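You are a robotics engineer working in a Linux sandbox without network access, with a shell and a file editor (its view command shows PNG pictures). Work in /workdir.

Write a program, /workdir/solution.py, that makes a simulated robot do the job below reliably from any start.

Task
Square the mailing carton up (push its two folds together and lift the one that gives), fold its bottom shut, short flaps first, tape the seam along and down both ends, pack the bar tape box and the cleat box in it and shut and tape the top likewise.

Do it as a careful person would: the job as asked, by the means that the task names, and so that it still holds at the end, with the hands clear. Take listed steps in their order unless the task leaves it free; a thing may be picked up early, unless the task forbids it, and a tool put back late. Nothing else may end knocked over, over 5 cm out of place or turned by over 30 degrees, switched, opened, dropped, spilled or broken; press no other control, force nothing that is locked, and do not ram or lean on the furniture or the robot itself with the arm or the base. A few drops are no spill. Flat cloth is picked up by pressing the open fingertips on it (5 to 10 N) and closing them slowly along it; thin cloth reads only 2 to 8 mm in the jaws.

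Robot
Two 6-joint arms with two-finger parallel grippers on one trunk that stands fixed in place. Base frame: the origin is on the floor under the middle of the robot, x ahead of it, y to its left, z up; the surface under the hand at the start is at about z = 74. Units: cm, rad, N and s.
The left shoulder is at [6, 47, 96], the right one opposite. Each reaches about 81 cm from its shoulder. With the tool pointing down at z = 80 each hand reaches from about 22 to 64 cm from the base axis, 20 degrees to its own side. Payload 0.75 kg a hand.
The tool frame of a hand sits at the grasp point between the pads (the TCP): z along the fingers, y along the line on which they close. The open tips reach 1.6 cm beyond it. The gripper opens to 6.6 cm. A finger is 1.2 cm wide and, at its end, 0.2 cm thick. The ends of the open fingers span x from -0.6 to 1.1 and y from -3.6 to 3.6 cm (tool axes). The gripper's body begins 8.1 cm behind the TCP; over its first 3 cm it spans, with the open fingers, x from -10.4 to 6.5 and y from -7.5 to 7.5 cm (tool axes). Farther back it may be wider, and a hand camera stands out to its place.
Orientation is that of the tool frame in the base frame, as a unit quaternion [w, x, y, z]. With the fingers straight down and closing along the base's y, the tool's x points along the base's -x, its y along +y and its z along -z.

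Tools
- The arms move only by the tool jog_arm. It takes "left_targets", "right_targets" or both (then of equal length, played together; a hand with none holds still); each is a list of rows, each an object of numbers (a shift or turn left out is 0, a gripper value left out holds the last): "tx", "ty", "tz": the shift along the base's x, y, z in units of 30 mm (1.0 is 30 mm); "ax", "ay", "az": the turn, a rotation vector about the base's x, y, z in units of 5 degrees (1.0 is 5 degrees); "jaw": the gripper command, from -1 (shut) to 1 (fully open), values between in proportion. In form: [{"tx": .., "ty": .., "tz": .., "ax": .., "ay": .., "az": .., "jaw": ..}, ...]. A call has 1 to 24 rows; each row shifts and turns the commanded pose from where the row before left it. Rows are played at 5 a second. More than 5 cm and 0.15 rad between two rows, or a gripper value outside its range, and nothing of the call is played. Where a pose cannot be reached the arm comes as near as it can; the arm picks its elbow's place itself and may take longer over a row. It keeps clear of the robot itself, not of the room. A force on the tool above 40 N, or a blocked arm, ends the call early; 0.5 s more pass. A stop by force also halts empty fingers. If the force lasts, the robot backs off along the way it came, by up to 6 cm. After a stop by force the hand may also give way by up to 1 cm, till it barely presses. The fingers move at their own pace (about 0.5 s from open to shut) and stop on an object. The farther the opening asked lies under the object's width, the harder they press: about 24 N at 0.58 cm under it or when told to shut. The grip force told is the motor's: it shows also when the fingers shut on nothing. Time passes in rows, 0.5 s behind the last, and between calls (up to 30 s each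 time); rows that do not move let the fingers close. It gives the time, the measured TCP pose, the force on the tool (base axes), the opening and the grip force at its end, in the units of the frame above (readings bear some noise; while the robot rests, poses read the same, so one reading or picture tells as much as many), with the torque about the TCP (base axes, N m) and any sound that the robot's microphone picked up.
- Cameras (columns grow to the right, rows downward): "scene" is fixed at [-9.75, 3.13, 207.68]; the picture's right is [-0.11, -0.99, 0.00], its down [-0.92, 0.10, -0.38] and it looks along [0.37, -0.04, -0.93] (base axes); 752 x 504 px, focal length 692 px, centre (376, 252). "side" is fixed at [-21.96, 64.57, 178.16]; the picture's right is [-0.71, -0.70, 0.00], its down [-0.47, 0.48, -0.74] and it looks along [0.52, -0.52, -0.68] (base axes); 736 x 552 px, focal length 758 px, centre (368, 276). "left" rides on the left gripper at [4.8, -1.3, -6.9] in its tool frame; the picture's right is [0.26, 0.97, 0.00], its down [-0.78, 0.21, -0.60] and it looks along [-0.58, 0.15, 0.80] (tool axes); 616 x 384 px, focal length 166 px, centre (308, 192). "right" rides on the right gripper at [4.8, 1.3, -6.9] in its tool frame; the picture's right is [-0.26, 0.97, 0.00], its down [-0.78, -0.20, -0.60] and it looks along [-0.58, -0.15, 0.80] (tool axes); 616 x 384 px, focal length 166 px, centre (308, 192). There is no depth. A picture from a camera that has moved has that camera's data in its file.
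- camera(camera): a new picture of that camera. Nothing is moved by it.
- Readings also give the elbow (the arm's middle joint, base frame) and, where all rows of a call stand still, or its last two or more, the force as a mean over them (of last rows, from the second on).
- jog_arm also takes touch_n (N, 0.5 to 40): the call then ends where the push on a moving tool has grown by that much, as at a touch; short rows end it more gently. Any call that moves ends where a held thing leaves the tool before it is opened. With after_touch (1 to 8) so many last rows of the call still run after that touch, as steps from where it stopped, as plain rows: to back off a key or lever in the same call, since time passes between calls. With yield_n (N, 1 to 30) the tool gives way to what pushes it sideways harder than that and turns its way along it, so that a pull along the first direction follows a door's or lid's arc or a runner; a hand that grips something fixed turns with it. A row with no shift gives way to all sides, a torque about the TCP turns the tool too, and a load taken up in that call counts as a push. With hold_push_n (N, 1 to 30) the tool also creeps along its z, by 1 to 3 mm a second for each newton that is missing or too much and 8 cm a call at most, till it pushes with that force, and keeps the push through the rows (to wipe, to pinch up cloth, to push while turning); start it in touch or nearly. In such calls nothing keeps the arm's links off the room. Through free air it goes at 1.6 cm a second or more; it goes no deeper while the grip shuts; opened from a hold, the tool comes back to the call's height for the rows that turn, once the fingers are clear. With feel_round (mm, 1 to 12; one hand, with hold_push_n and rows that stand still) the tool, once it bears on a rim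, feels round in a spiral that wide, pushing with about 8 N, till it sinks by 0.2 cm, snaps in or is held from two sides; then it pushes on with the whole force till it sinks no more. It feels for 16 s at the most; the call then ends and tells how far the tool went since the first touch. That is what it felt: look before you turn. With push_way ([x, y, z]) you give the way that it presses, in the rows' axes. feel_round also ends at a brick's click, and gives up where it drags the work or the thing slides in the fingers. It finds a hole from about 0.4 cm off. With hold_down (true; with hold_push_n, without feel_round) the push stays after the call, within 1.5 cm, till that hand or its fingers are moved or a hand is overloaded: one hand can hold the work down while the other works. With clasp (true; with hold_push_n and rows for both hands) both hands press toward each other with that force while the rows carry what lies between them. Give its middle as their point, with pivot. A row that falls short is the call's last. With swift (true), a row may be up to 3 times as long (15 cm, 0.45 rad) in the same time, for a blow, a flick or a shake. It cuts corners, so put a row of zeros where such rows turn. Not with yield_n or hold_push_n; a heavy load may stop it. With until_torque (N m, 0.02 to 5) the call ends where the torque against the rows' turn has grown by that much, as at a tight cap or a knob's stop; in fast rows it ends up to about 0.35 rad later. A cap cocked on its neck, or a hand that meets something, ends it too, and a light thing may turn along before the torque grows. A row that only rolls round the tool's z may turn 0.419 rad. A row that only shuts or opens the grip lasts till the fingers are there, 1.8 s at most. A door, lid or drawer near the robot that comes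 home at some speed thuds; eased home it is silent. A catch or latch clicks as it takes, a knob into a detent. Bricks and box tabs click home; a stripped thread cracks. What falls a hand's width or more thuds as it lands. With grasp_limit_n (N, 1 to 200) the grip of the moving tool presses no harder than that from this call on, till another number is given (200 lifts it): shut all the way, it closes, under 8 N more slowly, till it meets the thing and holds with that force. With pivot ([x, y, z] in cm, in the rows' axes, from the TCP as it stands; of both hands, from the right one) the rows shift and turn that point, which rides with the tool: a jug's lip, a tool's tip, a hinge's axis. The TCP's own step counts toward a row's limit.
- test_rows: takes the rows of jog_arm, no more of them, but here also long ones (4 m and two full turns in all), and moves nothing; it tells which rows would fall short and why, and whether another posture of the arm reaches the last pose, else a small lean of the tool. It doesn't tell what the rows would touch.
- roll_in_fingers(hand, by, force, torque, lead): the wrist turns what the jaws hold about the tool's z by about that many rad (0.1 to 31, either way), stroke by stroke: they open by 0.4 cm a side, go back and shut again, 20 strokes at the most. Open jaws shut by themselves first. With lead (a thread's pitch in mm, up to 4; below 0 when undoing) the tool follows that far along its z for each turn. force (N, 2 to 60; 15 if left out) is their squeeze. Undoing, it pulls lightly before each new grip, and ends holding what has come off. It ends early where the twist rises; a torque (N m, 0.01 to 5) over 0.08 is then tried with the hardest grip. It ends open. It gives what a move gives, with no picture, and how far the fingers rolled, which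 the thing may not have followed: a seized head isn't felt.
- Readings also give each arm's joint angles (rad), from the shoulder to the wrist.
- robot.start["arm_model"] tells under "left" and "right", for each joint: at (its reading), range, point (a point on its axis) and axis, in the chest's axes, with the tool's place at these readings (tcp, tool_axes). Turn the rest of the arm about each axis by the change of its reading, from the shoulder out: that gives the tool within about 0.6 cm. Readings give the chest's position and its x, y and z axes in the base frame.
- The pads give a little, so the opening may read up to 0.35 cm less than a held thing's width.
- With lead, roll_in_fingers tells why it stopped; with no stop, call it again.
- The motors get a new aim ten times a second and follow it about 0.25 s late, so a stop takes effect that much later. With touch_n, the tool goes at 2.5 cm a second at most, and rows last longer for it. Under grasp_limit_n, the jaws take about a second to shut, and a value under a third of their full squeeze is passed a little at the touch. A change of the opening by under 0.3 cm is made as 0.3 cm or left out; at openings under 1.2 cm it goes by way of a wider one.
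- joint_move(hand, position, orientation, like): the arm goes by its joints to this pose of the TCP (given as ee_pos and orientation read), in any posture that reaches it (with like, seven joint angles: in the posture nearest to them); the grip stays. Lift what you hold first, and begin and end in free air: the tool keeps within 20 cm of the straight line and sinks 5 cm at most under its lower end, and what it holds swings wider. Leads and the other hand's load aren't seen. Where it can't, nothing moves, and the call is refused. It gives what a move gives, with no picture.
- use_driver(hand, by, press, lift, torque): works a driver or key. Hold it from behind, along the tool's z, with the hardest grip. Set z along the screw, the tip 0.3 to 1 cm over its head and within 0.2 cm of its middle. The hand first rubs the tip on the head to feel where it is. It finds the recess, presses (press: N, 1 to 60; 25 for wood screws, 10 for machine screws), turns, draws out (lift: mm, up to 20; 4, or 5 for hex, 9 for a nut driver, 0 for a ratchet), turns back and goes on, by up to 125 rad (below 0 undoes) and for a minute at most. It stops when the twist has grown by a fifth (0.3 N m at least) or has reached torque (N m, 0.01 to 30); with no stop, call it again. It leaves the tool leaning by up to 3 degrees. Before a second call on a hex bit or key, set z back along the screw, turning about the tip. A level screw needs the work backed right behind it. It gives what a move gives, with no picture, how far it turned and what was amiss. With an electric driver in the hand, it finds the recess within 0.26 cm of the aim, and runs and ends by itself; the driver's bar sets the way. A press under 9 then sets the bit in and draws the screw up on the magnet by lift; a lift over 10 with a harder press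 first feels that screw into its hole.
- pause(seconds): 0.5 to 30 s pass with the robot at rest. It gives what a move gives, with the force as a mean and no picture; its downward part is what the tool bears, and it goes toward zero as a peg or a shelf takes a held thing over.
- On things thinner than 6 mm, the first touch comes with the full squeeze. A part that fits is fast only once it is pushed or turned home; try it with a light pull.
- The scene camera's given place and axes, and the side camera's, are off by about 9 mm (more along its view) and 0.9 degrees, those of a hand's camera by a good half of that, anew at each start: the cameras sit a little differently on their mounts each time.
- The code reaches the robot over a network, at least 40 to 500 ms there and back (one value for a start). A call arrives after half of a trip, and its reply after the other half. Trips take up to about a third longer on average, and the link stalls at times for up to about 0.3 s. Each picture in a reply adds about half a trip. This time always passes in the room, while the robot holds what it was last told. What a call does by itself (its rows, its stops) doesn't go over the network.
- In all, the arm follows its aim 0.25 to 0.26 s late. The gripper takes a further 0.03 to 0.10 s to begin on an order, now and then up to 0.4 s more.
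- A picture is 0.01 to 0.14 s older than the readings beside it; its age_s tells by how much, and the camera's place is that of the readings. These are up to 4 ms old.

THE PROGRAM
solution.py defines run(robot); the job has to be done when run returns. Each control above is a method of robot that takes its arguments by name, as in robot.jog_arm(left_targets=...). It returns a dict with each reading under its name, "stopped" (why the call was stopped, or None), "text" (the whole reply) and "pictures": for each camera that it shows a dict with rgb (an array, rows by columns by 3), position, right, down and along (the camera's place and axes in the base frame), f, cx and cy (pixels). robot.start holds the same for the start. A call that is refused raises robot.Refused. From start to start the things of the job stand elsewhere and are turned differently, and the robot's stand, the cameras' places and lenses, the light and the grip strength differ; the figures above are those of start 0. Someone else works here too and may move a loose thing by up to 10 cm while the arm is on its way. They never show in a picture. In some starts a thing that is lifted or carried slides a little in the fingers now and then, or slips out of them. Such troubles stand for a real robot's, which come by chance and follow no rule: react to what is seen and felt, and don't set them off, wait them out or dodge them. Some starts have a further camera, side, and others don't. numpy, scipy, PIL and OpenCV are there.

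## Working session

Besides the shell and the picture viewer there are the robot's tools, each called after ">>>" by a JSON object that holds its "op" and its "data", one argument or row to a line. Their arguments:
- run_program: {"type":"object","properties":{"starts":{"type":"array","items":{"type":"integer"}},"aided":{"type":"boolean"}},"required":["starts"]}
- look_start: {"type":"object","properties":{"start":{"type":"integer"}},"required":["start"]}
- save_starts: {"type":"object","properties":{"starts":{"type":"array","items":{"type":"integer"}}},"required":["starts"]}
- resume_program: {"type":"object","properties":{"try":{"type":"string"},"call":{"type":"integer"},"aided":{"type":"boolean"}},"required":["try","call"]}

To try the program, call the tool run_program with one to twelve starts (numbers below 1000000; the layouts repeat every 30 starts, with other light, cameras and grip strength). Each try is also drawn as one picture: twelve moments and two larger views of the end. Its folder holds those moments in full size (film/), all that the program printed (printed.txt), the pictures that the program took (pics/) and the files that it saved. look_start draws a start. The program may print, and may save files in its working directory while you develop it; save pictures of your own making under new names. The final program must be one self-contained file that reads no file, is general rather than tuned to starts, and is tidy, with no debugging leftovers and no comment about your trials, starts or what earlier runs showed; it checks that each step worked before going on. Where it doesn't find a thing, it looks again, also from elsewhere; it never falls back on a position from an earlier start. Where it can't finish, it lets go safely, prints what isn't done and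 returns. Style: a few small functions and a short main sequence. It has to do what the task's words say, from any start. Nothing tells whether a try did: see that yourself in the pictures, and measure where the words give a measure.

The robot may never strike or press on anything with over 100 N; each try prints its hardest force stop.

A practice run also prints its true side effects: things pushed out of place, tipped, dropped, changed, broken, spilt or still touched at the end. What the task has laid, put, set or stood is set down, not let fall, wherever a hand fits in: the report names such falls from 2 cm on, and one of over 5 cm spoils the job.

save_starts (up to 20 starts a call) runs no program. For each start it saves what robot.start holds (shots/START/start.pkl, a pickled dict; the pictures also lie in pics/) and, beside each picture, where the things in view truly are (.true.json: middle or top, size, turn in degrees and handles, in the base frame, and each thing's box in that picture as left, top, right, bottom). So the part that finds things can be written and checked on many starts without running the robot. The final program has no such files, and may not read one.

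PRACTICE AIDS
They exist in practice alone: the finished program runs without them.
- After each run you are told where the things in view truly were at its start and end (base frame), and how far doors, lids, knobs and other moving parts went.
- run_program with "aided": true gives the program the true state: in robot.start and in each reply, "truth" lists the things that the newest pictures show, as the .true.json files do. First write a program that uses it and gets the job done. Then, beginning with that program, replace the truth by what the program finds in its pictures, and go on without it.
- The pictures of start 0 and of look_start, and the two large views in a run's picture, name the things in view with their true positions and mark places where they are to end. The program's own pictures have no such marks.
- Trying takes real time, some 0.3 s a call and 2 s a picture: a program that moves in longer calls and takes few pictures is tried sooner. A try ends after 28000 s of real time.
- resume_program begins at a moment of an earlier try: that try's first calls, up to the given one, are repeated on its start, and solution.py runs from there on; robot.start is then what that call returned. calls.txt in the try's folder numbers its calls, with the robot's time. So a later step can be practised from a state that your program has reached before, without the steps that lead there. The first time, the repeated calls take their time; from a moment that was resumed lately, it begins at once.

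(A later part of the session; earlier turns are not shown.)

```bash
cd /workdir && cat src/c_job.py
```

```text
# ---------------------------------------------------------------- the job

def both(aims):
    """Ways for the two hands from a function of the hand's side, +1 or -1."""
    return {hand: aims(side) for hand, side in SIDES.items()}


def gun_raised(gun, angle):
    """The right hand's aim on the gun's handle, raised by the angle while the nose stays on the table."""
    point = gun.at(*HANDLE[:2], GUN_MIDDLE + 1.1) + gun.way(20 * (1 - cos(angle)), 0, 20 * sin(angle))
    return Aim(point, pointing(gun.yaw + 180, -0.45 * angle))


class Job:
    def __init__(self, robot):
        self.rig = Rig(robot)
        self.eye = Eye(robot)
        self.boxes = {}
        self.carton = self.gun = self.gun_home = self.front = None

    # ---- getting ready

    def survey(self):
        self.rig.fly(**both(lambda side: Aim(vec(12, 20 * side, 104), pointing(-78 * side, 0), OPEN)))
        self.front, self.carton, self.gun, self.boxes = self.eye.survey()
        for ahead in (6, -6):
            self.rig.fly(**both(lambda side: tips(vec(44 + ahead * side, 18 * side - 9, 86), pointing(-62 * side, 80), SHUT)))
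            self.eye.tips()
        self.gun_home = self.gun
        self.flat_place = Spot(max(44.5, self.front + 18.5), -9, -90)
        self.short_place = Spot(40, -6, 90)
        self.long_place = Spot(max(40, self.front + 10), -20, 180)

    def box_grasp(self, name, least_tilt, ahead):
        """The most upright grasp across the box that the left arm reaches with ease."""
        box = self.boxes[name] = self.boxes[name]._replace(yaw=wrap(self.boxes[name].yaw + 45, 180) - 45)
        for tilt in range(least_tilt, 55, 5):
            grasp = tips(box.at(ahead, 0, BOXES[name][2] - 1.4), pointing(box.yaw, tilt))
            if self.rig.left.stretch(grasp) < 57:
                break
        return grasp

    def take_box(self, name, least_tilt=0, ahead=0.0):
        """Lifts a box with the left hand; gives the hand's aim for it as a function of where it is to be."""
        rig = self.rig
        for hover in (11, 5):
            grasp = self.box_grasp(name, least_tilt, ahead)
            rig.fly(left=grasp.by(hover * (Z - grasp.R[:, 2]) / 2)._replace(jaws=OPEN))
            self.boxes[name] = self.eye.box(name, self.boxes[name])
        rig.move(1.5, left=self.box_grasp(name, least_tilt, ahead))
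        opening = rig.grip("left", SHUT, limit=12)
        require(abs(opening - BOXES[name][1]) < 0.7, f"the {name} is not in the hand")
        box, grasp = self.boxes[name], rig.left.pose
        offset = (turn(Z, -box.yaw) @ (grasp.p - box.at())) * (1, 0, 1)
        rig.shift("left", 8 * Z - 3 * grasp.R[:, 2] * (1, 1, 0))

        def holding(spot, z, roll=0):
            axes = turn(Z, spot.yaw) @ turn(X, roll)
            return Aim(spot.at(z=z) + axes @ offset, axes @ turn(Z, -box.yaw) @ grasp.R)
        return holding

    def park_box(self, name, place):
        rig = self.rig
        holding = self.take_box(name)
        rig.fly(left=holding(place, 7))
        rig.move(1.5, left=holding(place, 0))
        rig.grip("left", OPEN)
        rig.shift("left", 9 * Z)
        self.boxes[name] = self.eye.box(name, place)

    def clear_table(self):
        self.rig.stand_back()
        for name, place in (("cleat box", Spot(35.5, 27, -90)), ("bar tape box", Spot(52, 27, -90))):
            self.park_box(name, place)
        self.rig.stand_back(["left"])

    # ---- squaring the carton up

    def slide_flat(self, goal):
        """Shifts the flat carton under the right hand's fingertips."""
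        R = pointing(45, 0)
        start, end = (tips(Spot(spot.x, spot.y, self.carton.yaw).at(6, 0, 1.0), R, OPEN)
                      for spot in (self.carton, goal))
        self.rig.fly(right=start.by(5 * Z))
        self.rig.move(1.2, right=[start, start._replace(push=-7 * Z), end._replace(push=-7 * Z), end.by(4 * Z)])
        self.rig.stand_back(["right"])

    def turn_flat(self, goal):
        """Turns the flat carton under a fingertip of each hand."""
        angle = np.clip(goal.yaw - self.carton.yaw, -42, 42)

        def aim(side, share, lift=0.0, push=0):
            heading = 90 + angle * (share - 0.5)
            middle = self.carton.towards(goal, share).at(z=1.0 + lift)
            R = turn(Z, angle * (share - 0.5)) @ pointing(-90 * side, 5)
            return tips(middle + 10 * side * vec(cos(heading), sin(heading), 0), R, SHUT, -push * Z)

        self.rig.fly(**both(lambda side: aim(side, 0, 5)))
        self.rig.move(1.0, **both(lambda side: [aim(side, 0)] + [aim(side, s, push=6) for s in (0, 0.33, 0.67, 1)]
                                  + [aim(side, 1, 4)]))
        self.rig.stand_back()

    def lay_flat_straight(self):
        turning_place = Spot(39, -4, -90)
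        for _ in range(8):
            self.carton = self.eye.flat(self.carton)
            if abs(self.carton.yaw + 90) > 7:
                if self.carton.near(turning_place, 3, 180):
                    self.turn_flat(turning_place)
                else:
                    self.slide_flat(turning_place)
            elif not self.carton.near(self.flat_place, 1.5, 180):
                self.slide_flat(self.flat_place)
            else:
                return
        raise Trouble("the flat carton does not come to its place")

    def loosen(self, front):
        """Holds the lower layer down by its longer flap and lifts the right fold off its dead point."""
        rig = self.rig
        pin_axes, wedge_axes = pointing(front.yaw + 90, 48, 90), pointing(front.yaw + 180, 50, 90)

        def pin(y, z):
            return tips(front.at(0, y, z), pin_axes, OPEN, y=-3.5 * np.sign(pin_axes[2, 1]))

        def wedge(x, z):
            return tips(front.at(x, -10.8, z), wedge_axes, OPEN, y=-3.5 * np.sign(wedge_axes[2, 1]))

        rig.fly(left=[pin(-12, 14), pin(-13.6, 3.5)], right=[wedge(26, 14), wedge(26, 3.5)])
        rig.move(1.0, left=pin(-13.6, 1.8), right=wedge(26, 1.8))
        table = rig.touch("left", -Z, 3.5)[2]
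        wedge_height = (rig.touch("right", -Z, 3.5) - wedge(26, 0).p)[2]
        rig.fly(0.8, left=pin(-13.6, 2))
        for y in (-13.4, -13.2, -13, -12.7, -12.4, -12, -11.6, -11.2):
            aim = pin(y, 0)
            aim.p[2] = rig.left.aim.p[2] + 0.7 * (table + 0.65 - rig.left.pose.p[2])
            rig.move(0.4, left=aim)
        rig.shift("left", front.way(0, 0.3, -1.3), 0.4)
        require(0.12 < rig.left.pose.p[2] - table < 0.7, "the finger is not on the lower flap")
        rig.move(0.7, right=[wedge(x, z + wedge_height) for x, z in ((26, 0), (22.6, 0), (22.1, 1.2), (21.1, 5.2))])
        rig.wait(2)
        rig.move(1.0, right=[wedge(22.3, 1.5), wedge(26, 1.5)])
        rig.fly(left=[rig.left.aim.by(front.way(0, -2, 2)), pin(-12, 14).by(front.way(-5))], right=wedge(27, 10))

    def push_folds(self, front):
        """Pushes the right fold towards the left one and up, and on past square, as the corners spring back."""
        rig = self.rig

        def stop(z, tilt=42, push=0):
            return tips(front.at(-11.5, 0, z), pointing(front.yaw, tilt), OPEN, front.way(push), x=0.6)

        def fold(angle, push=0, out=0.0, up=0.0):
            z = BOARD + WIDTH * sin(angle)
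            R = turn(front.way(1), np.interp(angle, (30, 60), (0, 22))) @ pointing(front.yaw + 180, 22, 90)
            point = front.at(LENGTH / 2 - 1 + WIDTH * cos(angle) + out, 0, z + up) + R[:, 2] * min(2.7, z - 0.2)
            return tips(point, R, OPEN, front.way(-push), y=-3.3 * np.sign(R[2, 1]))

        rig.fly(left=stop(4), right=fold(5, out=4.5, up=4))
        rig.move(1.0, left=stop(-0.5), right=fold(5, out=4.5))
        rig.move(0.8, right=[fold(5), fold(8, 8), fold(15, 8), fold(30, 6), fold(45, 4), fold(58, 4, up=0.4)])
        rig.move(0.8, left=[stop(2, 52, 2), stop(3.2, 58, 2), stop(3.2, 58, 2)],
                 right=[fold(70, 4, up=0.4), fold(82, 4), fold(94, 3, up=-1.0)])
        require((rig.right.pose.p - rig.right.aim.p) @ front.way(1) < 1.3, "the folds do not give")
        rig.shift("left", front.way(-12, 0, 7), 3)
        rig.move(0.8, right=[fold(angle, 2, up=-1) for angle in (105, 117, 128, 137)])
        rig.wait(2)
        rig.move(1.2, right=[fold(125), fold(108, up=0.5), fold(90, up=1), fold(72, out=2, up=5)])

    def square_up(self):
        front = self.carton.moved(-WIDTH / 2)
        self.rig.stand_back()
        self.carton, angle = self.eye.lying(front)
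        require(abs(angle - 90) < 15, "the carton is not square")

    def stand_up(self):
        """Takes the lying carton by a bottom flap and stands it on its top flaps."""
        rig, lying = self.rig, self.carton
        R, point = pointing(24, 90, -90), lying.at(3, -10.7, WIDTH + 0.4)
        rig.fly(right=[Aim(vec(28, -22, 100), pointing(24, 55, -90), OPEN), Aim(point - 5 * R[:, 2], R)])
        rig.move(1.5, right=Aim(point, R))
        require(rig.grip("right", SHUT) > 0.1, "the flap is not in the hand")
        goal = self.short_place._replace(y=-7.5, yaw=-90)
        edge, middle = lying.at(0, DEPTH / 2 + LONG_FLAP), lying.at(z=WIDTH / 2 + 0.2)
        path = []
        for angle in range(10, 91, 10):
            late = max(0, angle - 40) / 50
            tip = turn(lying.way(-1), angle)
            spin = turn(Z, late * (goal.yaw - lying.yaw)) @ tip
            centre = lying.towards(goal, angle / 90).at(z=(tip @ (middle - edge))[2] + 2 * late)
            path.append(Aim(centre + spin @ (point - middle), spin @ R))
        rig.move(2.0, right=path)
        rig.shift("right", -2 * Z, 0.7)
        rig.grip("right", 3.3)
        rig.shift("right", 4.5 * Z - 3 * Y)
        rig.stand_back(["right"])
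        self.carton = self.eye.standing(goal._replace(yaw=90), "bottom")

    # ---- shutting an end

    def swing(self, end, goal):
        """Carries the carton to a place by one of its upright long flaps."""
        rig = self.rig
        for _ in range(3):
            if self.carton.near(goal, 2.5, 7):
                return

            def aim(spot, lift):
                return Aim(spot.at(-4, WIDTH / 2, RIM[end] + 5.5 + lift), pointing(spot.yaw, 10, 180))

            rig.fly(right=aim(self.carton, 5)._replace(jaws=4.5))
            rig.move(1.5, right=aim(self.carton, 0))
            require(rig.grip("right", SHUT) > 0.1, "the flap is not in the hand")
            rig.move(1.5, right=[aim(self.carton.towards(goal, share), 1.5) for share in np.linspace(0, 1, 7)])
            rig.move(0.7, right=aim(goal, 0))
            rig.grip("right", 3.3)
            rig.shift("right", 5 * Z)
            rig.stand_back(["right"])
            self.carton = self.eye.standing(goal, end)
        raise Trouble("the carton does not come to its place")

    def fold_short_flaps(self, end):
        """Folds both short flaps in at once and pinches them far past level, so that they stay level."""
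        rig, carton = self.rig, self.carton

        def way(*points, jaws=OPEN):
            def aims(side):
                R = turn(carton.way(0, 1), 8 * side) @ pointing(carton.yaw - 90, 15)
                return [tips(carton.at(side * (LENGTH / 2 - inward), -2.5, RIM[end] + z), R, jaws)
                        for inward, z in points]
            return both(aims)

        rig.fly(**way((-6, 10)))
        rig.move(1.0, **way((-6, 4.8), (-1.5, 4.6), (0.8, 3), (1, 0), (1, -3.4)))
        with suppress(Slipped):
            rig.move(rest=3, limit=200, **way((0.5, -3.4), jaws=1.7))
        rig.wait(3)
        rig.move(rest=2, **way((1, -3.4)))
        rig.move(2.0, **way((1, 3), (0, 10)))
        rig.stand_back()
        self.carton = self.eye.standing(carton, end)

    def holding(self, end, x, y, z, push=0):
        """The left hand's aim with its nearer fingertip over the carton."""
        R = pointing(-64, 52)
        return tips(self.carton.at(-x, -y, RIM[end] + 0.25 + z), R, OPEN, -push * Z, y=-3.3 * np.sign(R[0, 1]))

    def fold_long_flaps(self, end):
        """Folds both long flaps in at once and leaves a left finger on them, across the seam."""
        self.swing(end, self.long_place)
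        rig, carton = self.rig, self.carton

        def right(x, y, z, push=0):
            return tips(carton.at(-x, y, RIM[end] + 0.25 + z), pointing(carton.yaw - 100, 40), SHUT, -push * Z)

        arc = [(WIDTH / 2 - 5.3 * sin(a) - 0.3 * cos(a), 5.3 * cos(a) - 0.3 * sin(a), a / 15) for a in (20, 40, 60)]
        arc.append((2.8, 0.3, 5))
        rig.fly(left=[self.holding(end, 0.5, 15, 12), self.holding(end, 0.5, 10, 5.3)],
                right=[right(0.5, 11, 12), right(0.5, 10, 5.3)])
        rig.move(1.0, left=[self.holding(end, 0.5, *p) for p in arc], right=[right(0.5, *p) for p in arc])
        rig.move(1.0, right=right(0.8, 3.5, 0, 12))
        rig.move(1.0, left=[self.holding(end, -3, 1.5, 0.5, 3), self.holding(end, -3.5, -1.7, 0.4),
                            self.holding(end, -3.5, -1.7, 0, 20)])
        rig.move(right=[right(0.8, 5, 3), right(0, 12, 12)])
        rig.stand_back(["right"])
        self.carton = self.eye.shut(carton, end)

    # ---- the tape gun

    def take_gun(self):
        """Lifts the gun by its handle, so that it hangs nose down with the handle's end against the hand."""
        rig = self.rig
        for hover in (12, 5):
            rig.fly(right=gun_raised(self.gun, 0).by(hover * Z)._replace(jaws=OPEN))
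            self.gun = self.eye.gun(self.gun)
        rig.move(1.2, right=gun_raised(self.gun, 0))
        require(1.7 < rig.grip("right", SHUT, limit=11) < 2.8, "the gun is not in the hand")
        rig.right.load = GUN_WEIGHT
        raised = gun_raised(self.gun, 45).by(2 * Z)
        seated = raised._replace(R=pointing(self.gun.yaw + 180, -30))
        rig.move(1.5, 4, rest=2, right=[gun_raised(self.gun, angle) for angle in (15, 30, 45)] + [raised, seated])
        rig.grip("right", SHUT)
        rig.shift("right", 8 * Z)

    def put_gun_back(self):
        rig, home = self.rig, self.gun_home
        rig.fly(2, 4.5, right=gun_raised(home, 45).by(6 * Z))
        rig.move(1.5, 4, right=gun_raised(home, 35))
        rig.right.load = 0.0
        rig.move(1.5, 4, rest=2, limit=11, right=[gun_raised(home, 18), gun_raised(home, 0).by(-0.3 * Z)])
        rig.grip("right", OPEN)
        rig.shift("right", 10 * Z)
        self.gun = self.eye.gun(home)

    def rolling(self, end, x, z, pitch, down=0, inward=0):
        """The right hand's aim with the roller x beyond the carton's middle and z above its lid."""
        along, across = self.carton.way(-1), self.carton.way(0, -1)
        gun = turn(along, GUN_LEAN) @ np.column_stack([cos(pitch) * Z + sin(pitch) * along,
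                                                       sin(pitch) * Z - cos(pitch) * along, -across])
        roller, axes = self.held_gun
        R = gun @ axes.T
        return Aim(self.carton.at(-x, -0.07 * down, RIM[end] + 0.25 + z) - R @ roller, R,
                   push=-down * Z - inward * np.sign(x) * along)

    def meet_wall(self, end, x, z, pitch):
        """Moves the roller in from x till the wrist feels it press on the end wall; tells the x aimed at."""
        rig = self.rig
        rig.move(1.0, 3.0, rest=2, right=self.rolling(end, x, z, pitch))
        free = rig.right.torque
        for x in x - np.sign(x) * np.arange(2.0, 10.0, 0.7):
            rig.move(0.7, rest=1, right=self.rolling(end, x, z, pitch))
            if abs((rig.right.torque - free) @ self.carton.way(0, 1)) > 0.022 * (rig.right.pose.p[2] - TABLE - RIM[end] - z):
                return x
        raise Trouble("the roller does not meet the end wall")

    def roll_lid(self, end, stops):
        """Rolls along the seam, and keeps the pressure by following the lid's height as it is felt."""
        rig, z = self.rig, 1.2
        for x in stops:
            rig.move(1.0, 3.0, rest=1, right=self.rolling(end, x, z, 163, down=12))
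            if x > -7:
                z += np.clip(rig.right.pose.p[2] - rig.right.aim.p[2], -1, 1)
        return z - 1.2

    def tape(self, end):
        rig = self.rig

        def roll(*points):
            rig.move(1.0, 3.0, rest=2, right=[self.rolling(end, *point) for point in points])

        self.held_gun = self.eye.held_gun(rig.right.pose)
        rig.fly(2, 4.5, right=[self.rolling(end, 12, 5, 165).by(-18 * Y), self.rolling(end, 12, 4, 165).by(-6 * Y)])
        self.held_gun = self.eye.held_gun(rig.right.pose)
        roll((14, 2.5, 165))
        x = self.meet_wall(end, 14, -5, 172)
        roll((x, -5, 175, 0, 4))
        roll((x, -1, 175, 0, 4))
        roll((x + 1.5, 2.4, 168), (8.3, 2.4, 165))
        self.roll_lid(end, (8, 5))
        rig.move(1.5, left=[self.holding(end, -3.5, -1.7, 2), self.holding(end, -1, 5, 2),
                            self.holding(end, -1, 5, 0, 20)])
        self.carton = self.eye.shut(self.carton, end)
        lid = self.roll_lid(end, (2, -2, -6, -14))
        roll((-14.5, lid, 145), (-14.5, lid - 1.2, 122))
        x = self.meet_wall(end, -14.5, lid - 1.2, 122)
        roll((x, lid - 1.2, 122, 0, 4))
        roll((x, lid - 4.5, 122, 0, 4))
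        roll((-10, lid - 6, 140), (-12, lid - 6, 155))
        roll((-18, -3, 155), (-18, 5, 160))

    def finish_tape(self, end):
        self.put_gun_back()
        self.rig.stand_back()
        self.carton = self.eye.shut(self.carton, end)

    # ---- turning over and packing

    def turn_over(self):
        """Clasps the carton between the hands' fingertips and rolls it over."""
        rig, start = self.rig, self.carton._replace(yaw=wrap(self.carton.yaw, 180))
        goal, middle = Spot(40, -8, 0), (RIM["bottom"] + 0.25) / 2

        def way(*points):
            def aim(side, share, lift, gap, push=0):
                spot = start.towards(goal, share)
                R = turn(Z, spot.yaw) @ turn(X, 3 * side) @ turn(Y, 270 - 180 * share) @ pointing(-90 * side, 90)
                point = spot.at(0, side * (WIDTH / 2 + 0.2 + gap), middle + lift)
                return tips(point, R, 2.0, spot.way(0, -side * push))
            return both(lambda side: [aim(side, *point) for point in points])

        rig.fly(**way((0, 14, 8), (0, 3, 3)))
        rig.move(0.8, **way((0, 0.4, 1.5), (0, 0.4, 0), (0, 0.4, 0, 7)))
        rig.move(1.5, **way(*[(share, 6, 0, 7) for share in np.linspace(0, 1, 13)]))
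        rig.move(0.8, **way((1, 0.2, 0, 7), (1, 0.2, 0), (1, 1, 3)))
        rig.move(**way((1, 14, 8)))
        rig.stand_back()
        self.carton = self.eye.standing(goal._replace(yaw=180), "top")

    def pack_box(self, name, entry, aside, roll):
        """Takes a box in lengthwise, turns it across and sets it down; the hand leans to get near an end."""
        rig, (length, width, _) = self.rig, BOXES[name]
        lengthwise = self.carton._replace(yaw=self.carton.yaw - 180)
        across = lengthwise._replace(yaw=lengthwise.yaw + 90).moved((WIDTH - length) / 2 - 1)
        inside, place, floor = across.moved(0, entry), across.moved(0, aside), 2 * BOARD + width / 2 * abs(sin(roll))
        holding = self.take_box(name, 25, 3.3)
        rig.fly(left=[rig.left.aim.by(12 * Z), holding(lengthwise, 19.5)])
        rig.move(1.5, left=[holding(lengthwise.towards(across, share), 15) for share in (0, 0.25, 0.5, 0.75, 1)]
                 + [holding(inside, 6), holding(inside, floor + 1.7, roll / 2), holding(place, floor + 1.7, roll)])
        rig.touch("left", -Z, 3)
        rig.grip("left", OPEN)
        rig.move(1.5, left=[holding(place, 4.5, roll), holding(across, 8), holding(across, 19.5)])
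        rig.stand_back(["left"])
        self.carton = self.eye.standing(self.carton, "top")

    def pack(self):
        self.swing("top", self.short_place._replace(y=0))
        self.pack_box("cleat box", -2, -4.9, -18)
        self.pack_box("bar tape box", 1.5, 0.5, 0)


GUN_LEAN = 3


def steps(job):
    return [("survey", job.survey), ("clear", job.clear_table), ("lay", job.lay_flat_straight), 
            ("loosen", lambda: job.loosen(job.carton.moved(-7))), ("push", lambda: job.push_folds(job.carton.moved(-7))),
            ("bend", job.square_up), ("stand", job.stand_up),
            ("short1", lambda: job.fold_short_flaps("bottom")), ("long1", lambda: job.fold_long_flaps("bottom")),
            ("gun1", job.take_gun), ("tape1", lambda: job.tape("bottom")), ("back1", lambda: job.finish_tape("bottom")),
            ("over", job.turn_over), ("pack", job.pack),
            ("short2", lambda: job.fold_short_flaps("top")), ("long2", lambda: job.fold_long_flaps("top")),
            ("gun2", job.take_gun), ("tape2", lambda: job.tape("top")), ("back2", lambda: job.finish_tape("top"))]
```

```bash
cd /workdir && cat dev/wrap.py && cat dev/prep && cat dev/build
```

```text
"development wrapper: logging, checkpoints, truth"
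import sys,pickle,traceback,os,cv2,numpy as np,core,time
from core import *
np.set_printoptions(precision=2,suppress=True,linewidth=220,floatmode='maxprec')
A=np.array
class Proxy:
    def __init__(s,rb): s.rb=rb; s.start=rb.start; s.Refused=rb.Refused; s.n=0; s.truth={}; s.last=rb.start; s.note(rb.start); s.fresh=set()
    def note(s,r):
        s.fresh=set()
        for t in r.get('truth') or []: s.truth[t['name']]=t; s.fresh.add(t['name'])
    def call(s,f,**k):
        r=getattr(s.rb,f)(**k); s.n+=1; s.note(r)
        if f!='camera': s.last=r
        else: s.pic=r['pictures'][k['camera']]; s.cam=k['camera']
        for k in r:
            if 'out of reach' in k: print('SHORT',k[:5],r[k][:110])
        if r.get('stopped'): print('STOP',r['stopped'][:120])
        if r.get('sound'): print('SOUND',r['sound'])
        return r
    def jog_arm(s,**k): return s.call('jog_arm',**k)
    def pause(s,**k): return s.call('pause',**k)
    def camera(s,**k): return s.call('camera',**k)
    def T(s,n): return s.truth.get(n) or s.truth.get('mailing carton '+n)
def state(P):
    c=P.T('mailing carton'); t=''
    for e in('bottom','top'): t+=' '+e[0]+':'+','.join('%.0f'%P.T(f'{w} {e} flap')['now'] if P.T(f'{w} {e} flap') else '?' for w in('left','right','front','back'))
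    return f"box {c['centre']} yaw {c['yaw']:.0f} tilt {c['tilt']} wall {(P.T('left wall') or {}).get('now')}{t}" if c else ''
def gun_frame(P,R):
    g=P.T('red tape gun'); c=A(g['centre']); d=c-g['handles'][0]; d/=np.linalg.norm(d); n=np.cross(d,-R[:,1]); n/=np.linalg.norm(n); e=np.cross(n,d); a=np.arctan2(1.73,9.37)
    G=np.column_stack([d*np.cos(a)-e*np.sin(a),d*np.sin(a)+e*np.cos(a),n]); return c+G@ROLLER,G
class Truth:
    "what Eye tells, from the true state"
    def __init__(s,P): s.P=P
    def cams(s,m,a):
        return [c for c in {'box':['left'],'gun':['right'],'held_gun':['side','left','right','scene'],'tips':['side','scene'],'survey':['side','scene']}.get(m,['scene']) if c in s.P.start['pictures'] or c!='side']
    def tips(s): return None
    def spot(s,n): t=s.P.T(n); return Spot(*t['centre'][:2],t['yaw'])
    def survey(s): return FRONT.get(int(os.getcwd().split('start')[-1])%30 if 'start' in os.getcwd() else 0,22),s.flat(None),s.gun(None),{n:s.spot(n) for n in BOXES}
    def box(s,n,guess): return s.spot(n)
    def gun(s,guess): return s.spot('red tape gun')
    def flat(s,guess): return s.spot('mailing carton').moved(7)
    def lying(s,guess): return s.spot('mailing carton'),(s.P.T('left wall') if 'mailing carton left wall' in s.P.fresh else s.P.T('right wall'))['now']
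    def standing(s,guess,end):
        f=s.P.T('mailing carton'); c=(A(f['centre'])+s.P.T('back wall')['centre'])/2 if {'mailing carton','mailing carton back wall'}<=s.P.fresh else s.P.T('inside')['top']
        return Spot(c[0],c[1],guess.yaw+wrap(s.P.T('inside')['yaw']-guess.yaw,180))
    shut=standing
    def held_gun(s,pose):
        r,G=gun_frame(s.P,pose.R); t=pose.R.T@G[:,0]
        print('   held: roller',pose.R.T@(r-pose.p),'beta %.0f play %.0f'%(np.degrees(np.arctan2(t[0],t[2])),np.degrees(np.arcsin(t[1]))))
        return pose.R.T@(r-pose.p),pose.R.T@G
FRONT={0: 25.75, 1: 30.5, 2: 25.25, 3: 23.125, 4: 24.75, 5: 27.4375, 6: 26.75, 7: 23.75, 8: 21.0, 9: 26.5, 10: 30.75, 11: 30.0, 12: 6.6875, 13: 30.0, 14: 16.5, 15: 21.0, 16: 28.25, 17: 25.25, 18: 28.5, 19: 31.25, 20: 31.5, 21: 16.5, 22: 23.0, 23: 26.0, 24: 24.0, 25: 29.75, 26: 24.25, 27: 26.5, 28: 24.75, 29: 29.5}
def save_pic(P,name,extra=None):
    d=dict(P.pic); cv2.imwrite(name+'.png',d.pop('rgb')[...,::-1])
    pickle.dump(dict(cam=d,name=P.cam,truth={k:P.truth[k] for k in P.fresh},**(extra or {})),open(name+'.pk','wb'))
class Spy:
    def __init__(s,P,job,mode): s.P,s.job,s.mode,s.real=P,job,mode,job.eye; s.true=Truth(P)
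    def __getattr__(s,m):
        def f(*a):
            for c in s.true.cams(m,a):
                s.P.camera(camera=c); save_pic(s.P,'%03d_%s'%(s.P.n,m+('_'+c if m in('held_gun','tips','survey') else '')),dict(args=a,poses={h:tuple(x.pose[:2]) for h,x in s.job.rig.arms.items()}))
            v=getattr(s.true,m)(*a)
            if m not in('held_gun','tips'): print('  see',s.P.n,m,rnd(v),state(s.P) if m not in('box','gun') else '')
            return v
        return f
def rnd(v):
    if isinstance(v,dict): return {k:rnd(x) for k,x in v.items()}
    if isinstance(v,(tuple,list)): return tuple(rnd(x) for x in v)
    return round(float(v),1) if np.isscalar(v) and not isinstance(v,str) else v
def inspect(P,job,end):
    c=job.carton; rig=job.rig; z=RIM[end]
    try:
        for name,a in (('near',Aim(c.at(17,3,z+2),pointing(50,25,-45))),('far',Aim(c.at(-20,4,z+1),pointing(190,-30)))):
            rig.fly(right=[Aim(c.at(0,14,z+9),pointing(70,30)),a.by(7*Z),a]); P.camera(camera='right'); save_pic(P,'i_'+name); rig.shift('right',7*Z)
        rig.stand_back(['right'])
    except Trouble as e: print('inspect',e)
def run(robot,cfg):
    sys.stdout=open('log.txt','w',buffering=1); P=Proxy(robot); job=Job(P); t0=time.time()
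    if 'from' in cfg:
        ck=pickle.load(open(cfg['from'],'rb')); P.n=ck['n']; P.truth=ck['truth']; job.__dict__.update(ck['job']); job.eye.__dict__.update(ck.get('eye',{}))
        if 'call' in cfg: P.n=int(cfg['call'])
        else:
            for h,a in job.rig.arms.items(): a.__dict__.update(ck['arms'][h])
        cfg['step']=cfg.get('at',cfg['step'])
    eye=job.eye; job.eye=Spy(P,job,cfg.get('eye','truth')); watch=cfg.get('watch','').split(','); move=Rig.move; cur=['x']
    def logged(s,*a,**k):
        try: move(s,*a,**k)
        finally:
            fr=[f for f in traceback.extract_stack() if f.filename.endswith('core.py') and f.name not in('fly','shift','grip','move','stand_back','roll','run','<lambda>','touch')]
            w=cur[0] in watch or (fr and fr[-1].name in watch); r=P.last; t=''
            for h in SIDES:
                if h in k:
                    m=s.arms[h]; t+=f" {h[0].upper()} {np.round(m.pose.p,1)} d{np.round(m.pose.p-m.aim.p,1)} F{np.round(r[h+'_force'])} T{m.torque} w{m.opening}"
            line=f"#{P.n} {fr[-1].name if fr else ''}:{fr[-1].lineno if fr else ''}{t}"; open('moves.txt','a').write(line+'\n')
            if w and not any(f.name in('fly','stand_back') for f in traceback.extract_stack()):
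                P.camera(camera=cfg.get('cam','scene')); save_pic(P,'w%03d'%P.n); print(line)
                if cur[0].startswith('tape') and s.right.opening<3 and 'right' in k:
                    p,G=gun_frame(P,s.right.pose.R); c=Truth(P).standing(job.carton,0); C=turn(Z,c.yaw+180); x=C.T@G[:,0]; t=s.right.pose.R.T@G[:,0]
                    print('      roller',np.round(C.T@(p-c.at(z=RIM['bottom' if cur[0][-1]=='1' else 'top']+.25)),1),'u %.0f lean %.0f beta %.0f play %.0f'%(180-np.degrees(np.arctan2(x[0],-x[2])),np.degrees(np.arcsin(x[1])),np.degrees(np.arctan2(t[0],t[2])),np.degrees(np.arcsin(t[1]))),rnd(c))
                else: print('     ',state(P),*([(P.T(n)['centre'],P.T(n)['yaw'],P.T(n)['tilt']) for n in BOXES if n in P.fresh] if cur[0] in('pack','short2') else []))
    Rig.move=logged
    go='from' not in cfg
    try:
        if "x" in cfg: exec(cfg["x"],globals(),dict(job=job,P=P,rig=job.rig))
        for name,step in steps(job):
            go=go or name==cfg['step']
            if not go: continue
            cur[0]=name
            pickle.dump(dict(n=P.n,truth=P.truth,job={k:v for k,v in job.__dict__.items() if k not in('rig','eye')},eye={k:v for k,v in eye.__dict__.items() if k not in('robot','rig')},arms={h:dict(a.__dict__) for h,a in job.rig.arms.items()}),open(f'ck_{name}.pkl','wb')); open(f'ck_{name}.n','w').write(str(P.n))
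            if name==cfg.get('to'): break
            print('==',name,P.n,'t',P.last.get('time_s'),'real %.0f'%(time.time()-t0)); step()
    except Trouble as e:
        print('TROUBLE',cur[0],e,[(f.name,f.lineno) for f in traceback.extract_tb(e.__traceback__)[1:]])
        if hasattr(robot,'dry'): return
        P.camera(camera='scene'); save_pic(P,'trouble'); print(state(P))
    except Exception: traceback.print_exc(file=sys.stdout)
    if 'inspect' in cfg: inspect(P,job,cfg['inspect'])
    print('end',P.n,'real %.0f'%(time.time()-t0))
#!/usr/bin/env python3
"prep [from=TRY:step] [to=step] [watch=a,b] [eye=truth|both|real] [x=...]: sets up the dev solution.py"
import sys,json,os,glob,pickle
os.system('/workdir/dev/build'); cfg=dict(a.split('=',1) for a in sys.argv[1:])
if 'from' in cfg:
    t,s=cfg['from'].split(':'); f=glob.glob(f'/workdir/runs/{t}*/ck_{s}.pkl')[0]; cfg['from']=f; cfg['step']=s
    print('resume',f.split('/')[-2],'call',int(open(f[:-4]+'.n').read()))
open('/workdir/solution.py','w').write(f"import sys; sys.path.insert(0,'/workdir/dev')\nimport wrap\ndef run(robot): wrap.run(robot,{cfg!r})\n")
#!/bin/sh
cd /workdir; cat src/a_base.py src/b_eye.py src/c_job.py > dev/core.py
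```

```bash
cd /workdir && cat runs/078_start1/log.txt | cut -c1-220; cat runs/078_start1/moves.txt | cut -c1-200; cat dev/dry.py; ls runs | tail -5
```

```text
   held: roller [ 8.41  5.58 18.32] beta 25 play 6
   held: roller [ 8.68  5.   18.41] beta 25 play 5
  see 233 shut (37.8, -18.6, 171.0) box [36.9, -25.7, 86.1] yaw -9 tilt 90 wall 92.5 b:90,91,90,90 t:0,0,1,0
== back1 245 t 470.6 real 120
  see 253 gun (54.5, -53.5, 13.0) 
  see 256 shut (37.0, -18.4, 167.0) box [35.7, -25.4, 86.1] yaw -13 tilt 90 wall 92.5 b:90,91,90,90 t:0,0,0,-0
end 265 real 188
#211 : L [ 41.8 -18.6  92.5] d[ 0.3 -0.3  0.1] F[-7. 13. 25.] T[ 0.13 -0.77 -0.06] w6.56
#216 tape:651 R [ 52.8 -27.4 116.2] d[0.2 0.  0. ] F[-8. -3. -8.] T[-0.06  0.35  0.17] w2.24
#220 tape:653 R [ 54.3 -21.5 114.5] d[-0.  -0.1 -0.2] F[-12.  -6. -11.] T[-0.08  0.29  0.17] w2.24
#221 meet_wall:627 R [ 56.7 -21.5 107.1] d[-0.2  0.1 -0.2] F[-12.  -3.  -7.] T[-0.15  0.32 -0.04] w2.24
#222 meet_wall:630 R [ 54.9 -21.5 106.6] d[ 0.  -0.  -0.7] F[15.  5. -0.] T[-0.13  0.29 -0.04] w2.24
#223 meet_wall:630 R [ 54.4 -21.7 106.7] d[ 0.2 -0.2 -0.7] F[16.  5.  0.] T[-0.06  0.2  -0.04] w2.2
#224 meet_wall:630 R [ 53.6 -21.6 106.8] d[ 0.2 -0.2 -0.6] F[14.  5. -1.] T[0.01 0.16 0.09] w2.18
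#225 meet_wall:630 R [ 53.2 -21.8 106.8] d[ 0.4 -0.4 -0.5] F[16.  4. -1.] T[ 0.   -0.09  0.06] w2.16
#226 meet_wall:630 R [ 52.7 -21.9 107. ] d[ 0.6 -0.6 -0.3] F[16.  5. -2.] T[ 0.09 -0.38  0.04] w2.16
#227 tape:655 R [ 53.1 -21.3 107.5] d[-0.1  0.   0.2] F[-7. -5. -9.] T[-0.23 -0.92  0.06] w2.16
#228 tape:656 R [ 53.1 -21.1 111.6] d[-0.1  0.2  0.3] F[ -9.  -5. -11.] T[ 0.14 -0.88  0.08] w2.16
#229 tape:657 R [ 48.8 -21.  114.3] d[ 0.2  0.  -0.3] F[ 9.  3. -1.] T[-0.07  0.26  0.1 ] w2.16
#230 roll_lid:639 R [ 48.4 -21.  112.3] d[ 0.7 -0.9 -1. ] F[7. 1. 2.] T[-0.06 -0.72 -0.02] w2.18
#231 roll_lid:639 R [ 46.4 -21.5 111.7] d[ 1.7 -1.6 -0.6] F[17.  3.  4.] T[ 0.03 -1.87  0.41] w2.26
#232 tape:659 L [ 44.8 -11.9  92.2] d[ 0.2 -0.1 -0.2] F[-10.  13.  25.] T[-0.59  0.6  -0.04] w6.6
#234 roll_lid:639 R [ 36.8 -19.  112.9] d[ 0.2 -0.3 -0.4] F[7. 3. 6.] T[-0.03 -0.31  0.14] w2.24
#235 roll_lid:639 R [ 33.  -18.4 112.8] d[ 0.2 -0.3 -0.1] F[6. 4. 7.] T[-0.18 -0.43  0.07] w2.24
#236 roll_lid:639 R [ 29.  -17.7 112.9] d[ 0.2 -0.3  0. ] F[5. 3. 6.] T[ 0.01 -0.5   0.15] w2.24
#237 roll_lid:639 R [ 20.4 -16.6 112.3] d[-0.4 -0.4 -0.6] F[ 1. -0. -0.] T[0.05 0.08 0.09] w2.16
#238 tape:663 R [  7.6 -14.6 104.2] d[ 0.  -0.1  0.8] F[ 1.  1. -1.] T[-0.08  0.56  0.13] w2.16
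#239 meet_wall:627 R [  7.6 -14.7 104.2] d[ 0.  -0.1  0.8] F[ 1.  1. -1.] T[-0.1   0.55  0.1 ] w2.16
#240 meet_wall:630 R [  9.1 -14.8 104.5] d[-0.4  0.   1.1] F[-9.  5. -2.] T[-0.06  0.32 -0.35] w2.16
#241 meet_wall:630 R [  9.8 -14.8 104.8] d[-0.5  0.2  1.4] F[-9.  5.  1.] T[-0.03  0.11 -0.23] w2.16
#242 tape:665 R [ 11.1 -15.1 104.9] d[ 0.8 -0.1  1.5] F[-2.  4. -2.] T[-0.04 -0.09  0.21] w2.16
#243 tape:666 R [ 11.2 -15.  102.2] d[1.  0.  2.1] F[-2.  0. 10.] T[-0.56 -1.74 -0.22] w2.26
#244 tape:667 R [ 21.2 -16.6 109.6] d[1.4 0.3 4.6] F[-1.  1. 16.] T[-0.33 -3.31 -0.15] w2.6
#245 tape:668 R [ 15.6 -16.2 117.3] d[-0.1  0.   0.4] F[ -2.  -5. -10.] T[ 0.16  0.12 -0.02] w2.2
#248 put_gun_back:606 R [ 54.1 -54.8  98.2] d[-0.4 -0.   0. ] F[-9.  3. -6.] T[-0.3   0.21  0.08] w2.16
#249 put_gun_back:607 R [ 52.3 -55.3  89.6] d[-0.   0.   0.2] F[ 1.  0. -0.] T[-0.16  0.42 -0.06] w2.16
#250 put_gun_back:609 R [ 48.6 -56.5  78. ] d[-0.2 -0.2  0.3] F[-9.  0.  5.] T[ 0.11 -0.13  0.06] w2.18
#251 put_gun_back:610 R [ 48.6 -56.5  78. ] d[-0.2 -0.2  0.3] F[-3.  1.  0.] T[-0.06 -0.09 -0.03] w6.6
#252 put_gun_back:611 R [ 48.8 -56.5  87.6] d[-0.1 -0.2 -0.1] F[ 1. -2. -4.] T[ 0.   -0.08  0.08] w6.6
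#255 finish_tape:672 L [ 30.2  39.9 104.2] d[ 0.2 -0.1  1.2] F[ 5. -2.  1.] T[-0.07 -0.05  0.07] w6.58 R [ 30.2 -40.3 103.6] d[ 0.2 -0.3  0.6] F[4. 1. 2.] T[ 0.    0.   -0.11] w6.6
#257 : R [ 19.9 -17.6  92.9] d[ 0.1 -0.2 -0.2] F[ 1. -1.  4.] T[-0.1   0.05  0.04] w6.6
#259 : R [ 19.8 -17.5  99.8] d[-0.2  0.2 -0.1] F[-0.  1. -4.] T[ 0.06  0.   -0.08] w6.6
#261 : R [ 55.4 -26.8  91.5] d[-0.2 -0.  -0.6] F[ 2. -0.  3.] T[-0.03  0.12  0.05] w6.6
#263 : R [ 55.6 -26.5  98.1] d[ 0.2  0.3 -0.5] F[ 2. -0. -4.] T[ 0.04 -0.1  -0.07] w6.6
#265 : R [ 30.  -39.7 103.9] d[0.  0.3 0.9] F[4. 2. 2.] T[-0.08  0.05  0.02] w6.6
#!/usr/bin/env python3
"kinematic dry run of the core: dry.py [start]"
import sys,os,pickle,json,glob; sys.path.insert(0,'/workdir/dev'); os.system('/workdir/dev/build')
import numpy as np,core
from core import *
np.set_printoptions(precision=2,suppress=True,linewidth=200)
class Fake:
    Refused=KeyError
    def __init__(s,n): s.start=pickle.load(open(f'/workdir/shots/{n}/start.pkl','rb')); s.r=dict(s.start); s.n=0; s.rows=0
    def jog_arm(s,**kw):
        r=s.r; s.n+=1
        for h,a in s.job.rig.arms.items():
            if h+'_targets' not in kw: continue
            p,R=a.command[:2]; q=a.q; s.rows+=len(kw[h+'_targets'])/(len([k for k in kw if 'targets' in k]))
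            for w in kw[h+'_targets']:
                d=vec(*[w[k] for k in('tx','ty','tz')])*3; t=np.radians(vec(*[w[k] for k in('ax','ay','az')])*5)
                if np.linalg.norm(d)>5 or np.linalg.norm(t)>0.15: print('ROW TOO LONG',where(),d,t)
                p=p+d; R=exp(t)@R; q0=q; q,e=a.inverse(Aim(p,R),q)
                m=np.minimum(q-a.limits[:,0],a.limits[:,1]-q)
                if e>0.3 or m[[0,1,3,4,5]].min()<0.04 or q[2]<0.25 or q[4]<0.17 or np.abs(q-q0).max()>0.6: s.warn[(where(),h)]=(p,q,round(e,1),round(np.abs(q-q0).max(),1))
            x=Rotation.from_matrix(R).as_quat(); r[h+'_ee_pos']=p; r[h+'_orientation']=[x[3],*x[:3]]; r[h+'_joint angles']=np.insert(q,2,0)
            if '-v' in sys.argv: print(where(),h[0],p,q)
        return r
    def pause(s,**k): return s.r
def where():
    import traceback
    f=[f for f in traceback.extract_stack() if f.filename.endswith('core.py') and f.name not in('fly','shift','grip','move','stand_back','roll','play','require')][-1]; return f'{f.name}:{f.lineno}'
U=np.random.uniform
class Ideal:
    def __init__(s,n,job):
        s.job=job; s.T={t['name']:t for k in (0,n) for f in glob.glob(f'/workdir/shots/{k}/pics/*.true.json') for t in json.load(open(f))['things']}; s.n=n
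    def spot(s,n): t=s.T[n]; return Spot(*t['centre'][:2],t['yaw'])
    def survey(s):
        import wrap as W
        return W.FRONT.get(s.n,22),s.spot('mailing carton').moved(7),s.spot('red tape gun'),{n:s.spot(n) for n in BOXES}
    def box(s,n,g): return g
    def lying(s,g): return Spot(g.x+U(-1.5,1.5),g.y+U(0,5),g.yaw+U(-8,8)),90
    def flat(s,g): return Spot(g.x+U(-1,1),g.y+U(-1,1),g.yaw+U(-5,5))
    def standing(s,g,*a): return Spot(g.x+U(-1.7,1.7),g.y+U(-1.7,1.7),g.yaw+U(-6,6))
    shut=standing
    def held_gun(s,pose,*a):
        G=turn(Y,24)@np.array([[0,0,-1.],[0,-1,0],[1,0,0]])@np.diag([1,1,-1.]); G[:,2]=np.cross(G[:,0],G[:,1]); return vec(0,0,1.1)+G@(ROLLER-HANDLE),G
    def __getattr__(s,m): return lambda g,*a: g
def req(c,t):
    if not c and 'reach' in t: raise Trouble(t)
core.require=req
for n in [int(a) for a in sys.argv[1:] if a[0]!='-'] or [0]:
    np.random.seed(n); n%=30; F=Fake(n); F.warn={}; job=F.job=Job(F); job.eye=Ideal(n,job)
    job.rig.touch=lambda h,way,reach,*a:job.rig.arms[h].pose.p+way*1.5
    def patch(name,f):
        g=getattr(job,name)
        def h(goal): g(goal); job.carton=f(goal)
        setattr(job,name,h)
    patch('slide_flat',lambda g:g._replace(yaw=job.carton.yaw)); patch('turn_flat',lambda g:g._replace(yaw=job.carton.yaw+np.clip(g.yaw-job.carton.yaw,-42,42)))
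    for name,step in steps(job):
        try: step()
        except Trouble as e:
            import traceback; print(n,'TROUBLE',name,e,[(f.name,f.lineno) for f in traceback.extract_tb(e.__traceback__)[1:]]); break
    for k,v in F.warn.items(): print(n,'warn',k,*v)
    print(n,'dry done',F.n,'calls',int(F.rows),'rows')
074_start1
075_start1
076_start1
077_start1
078_start1
```

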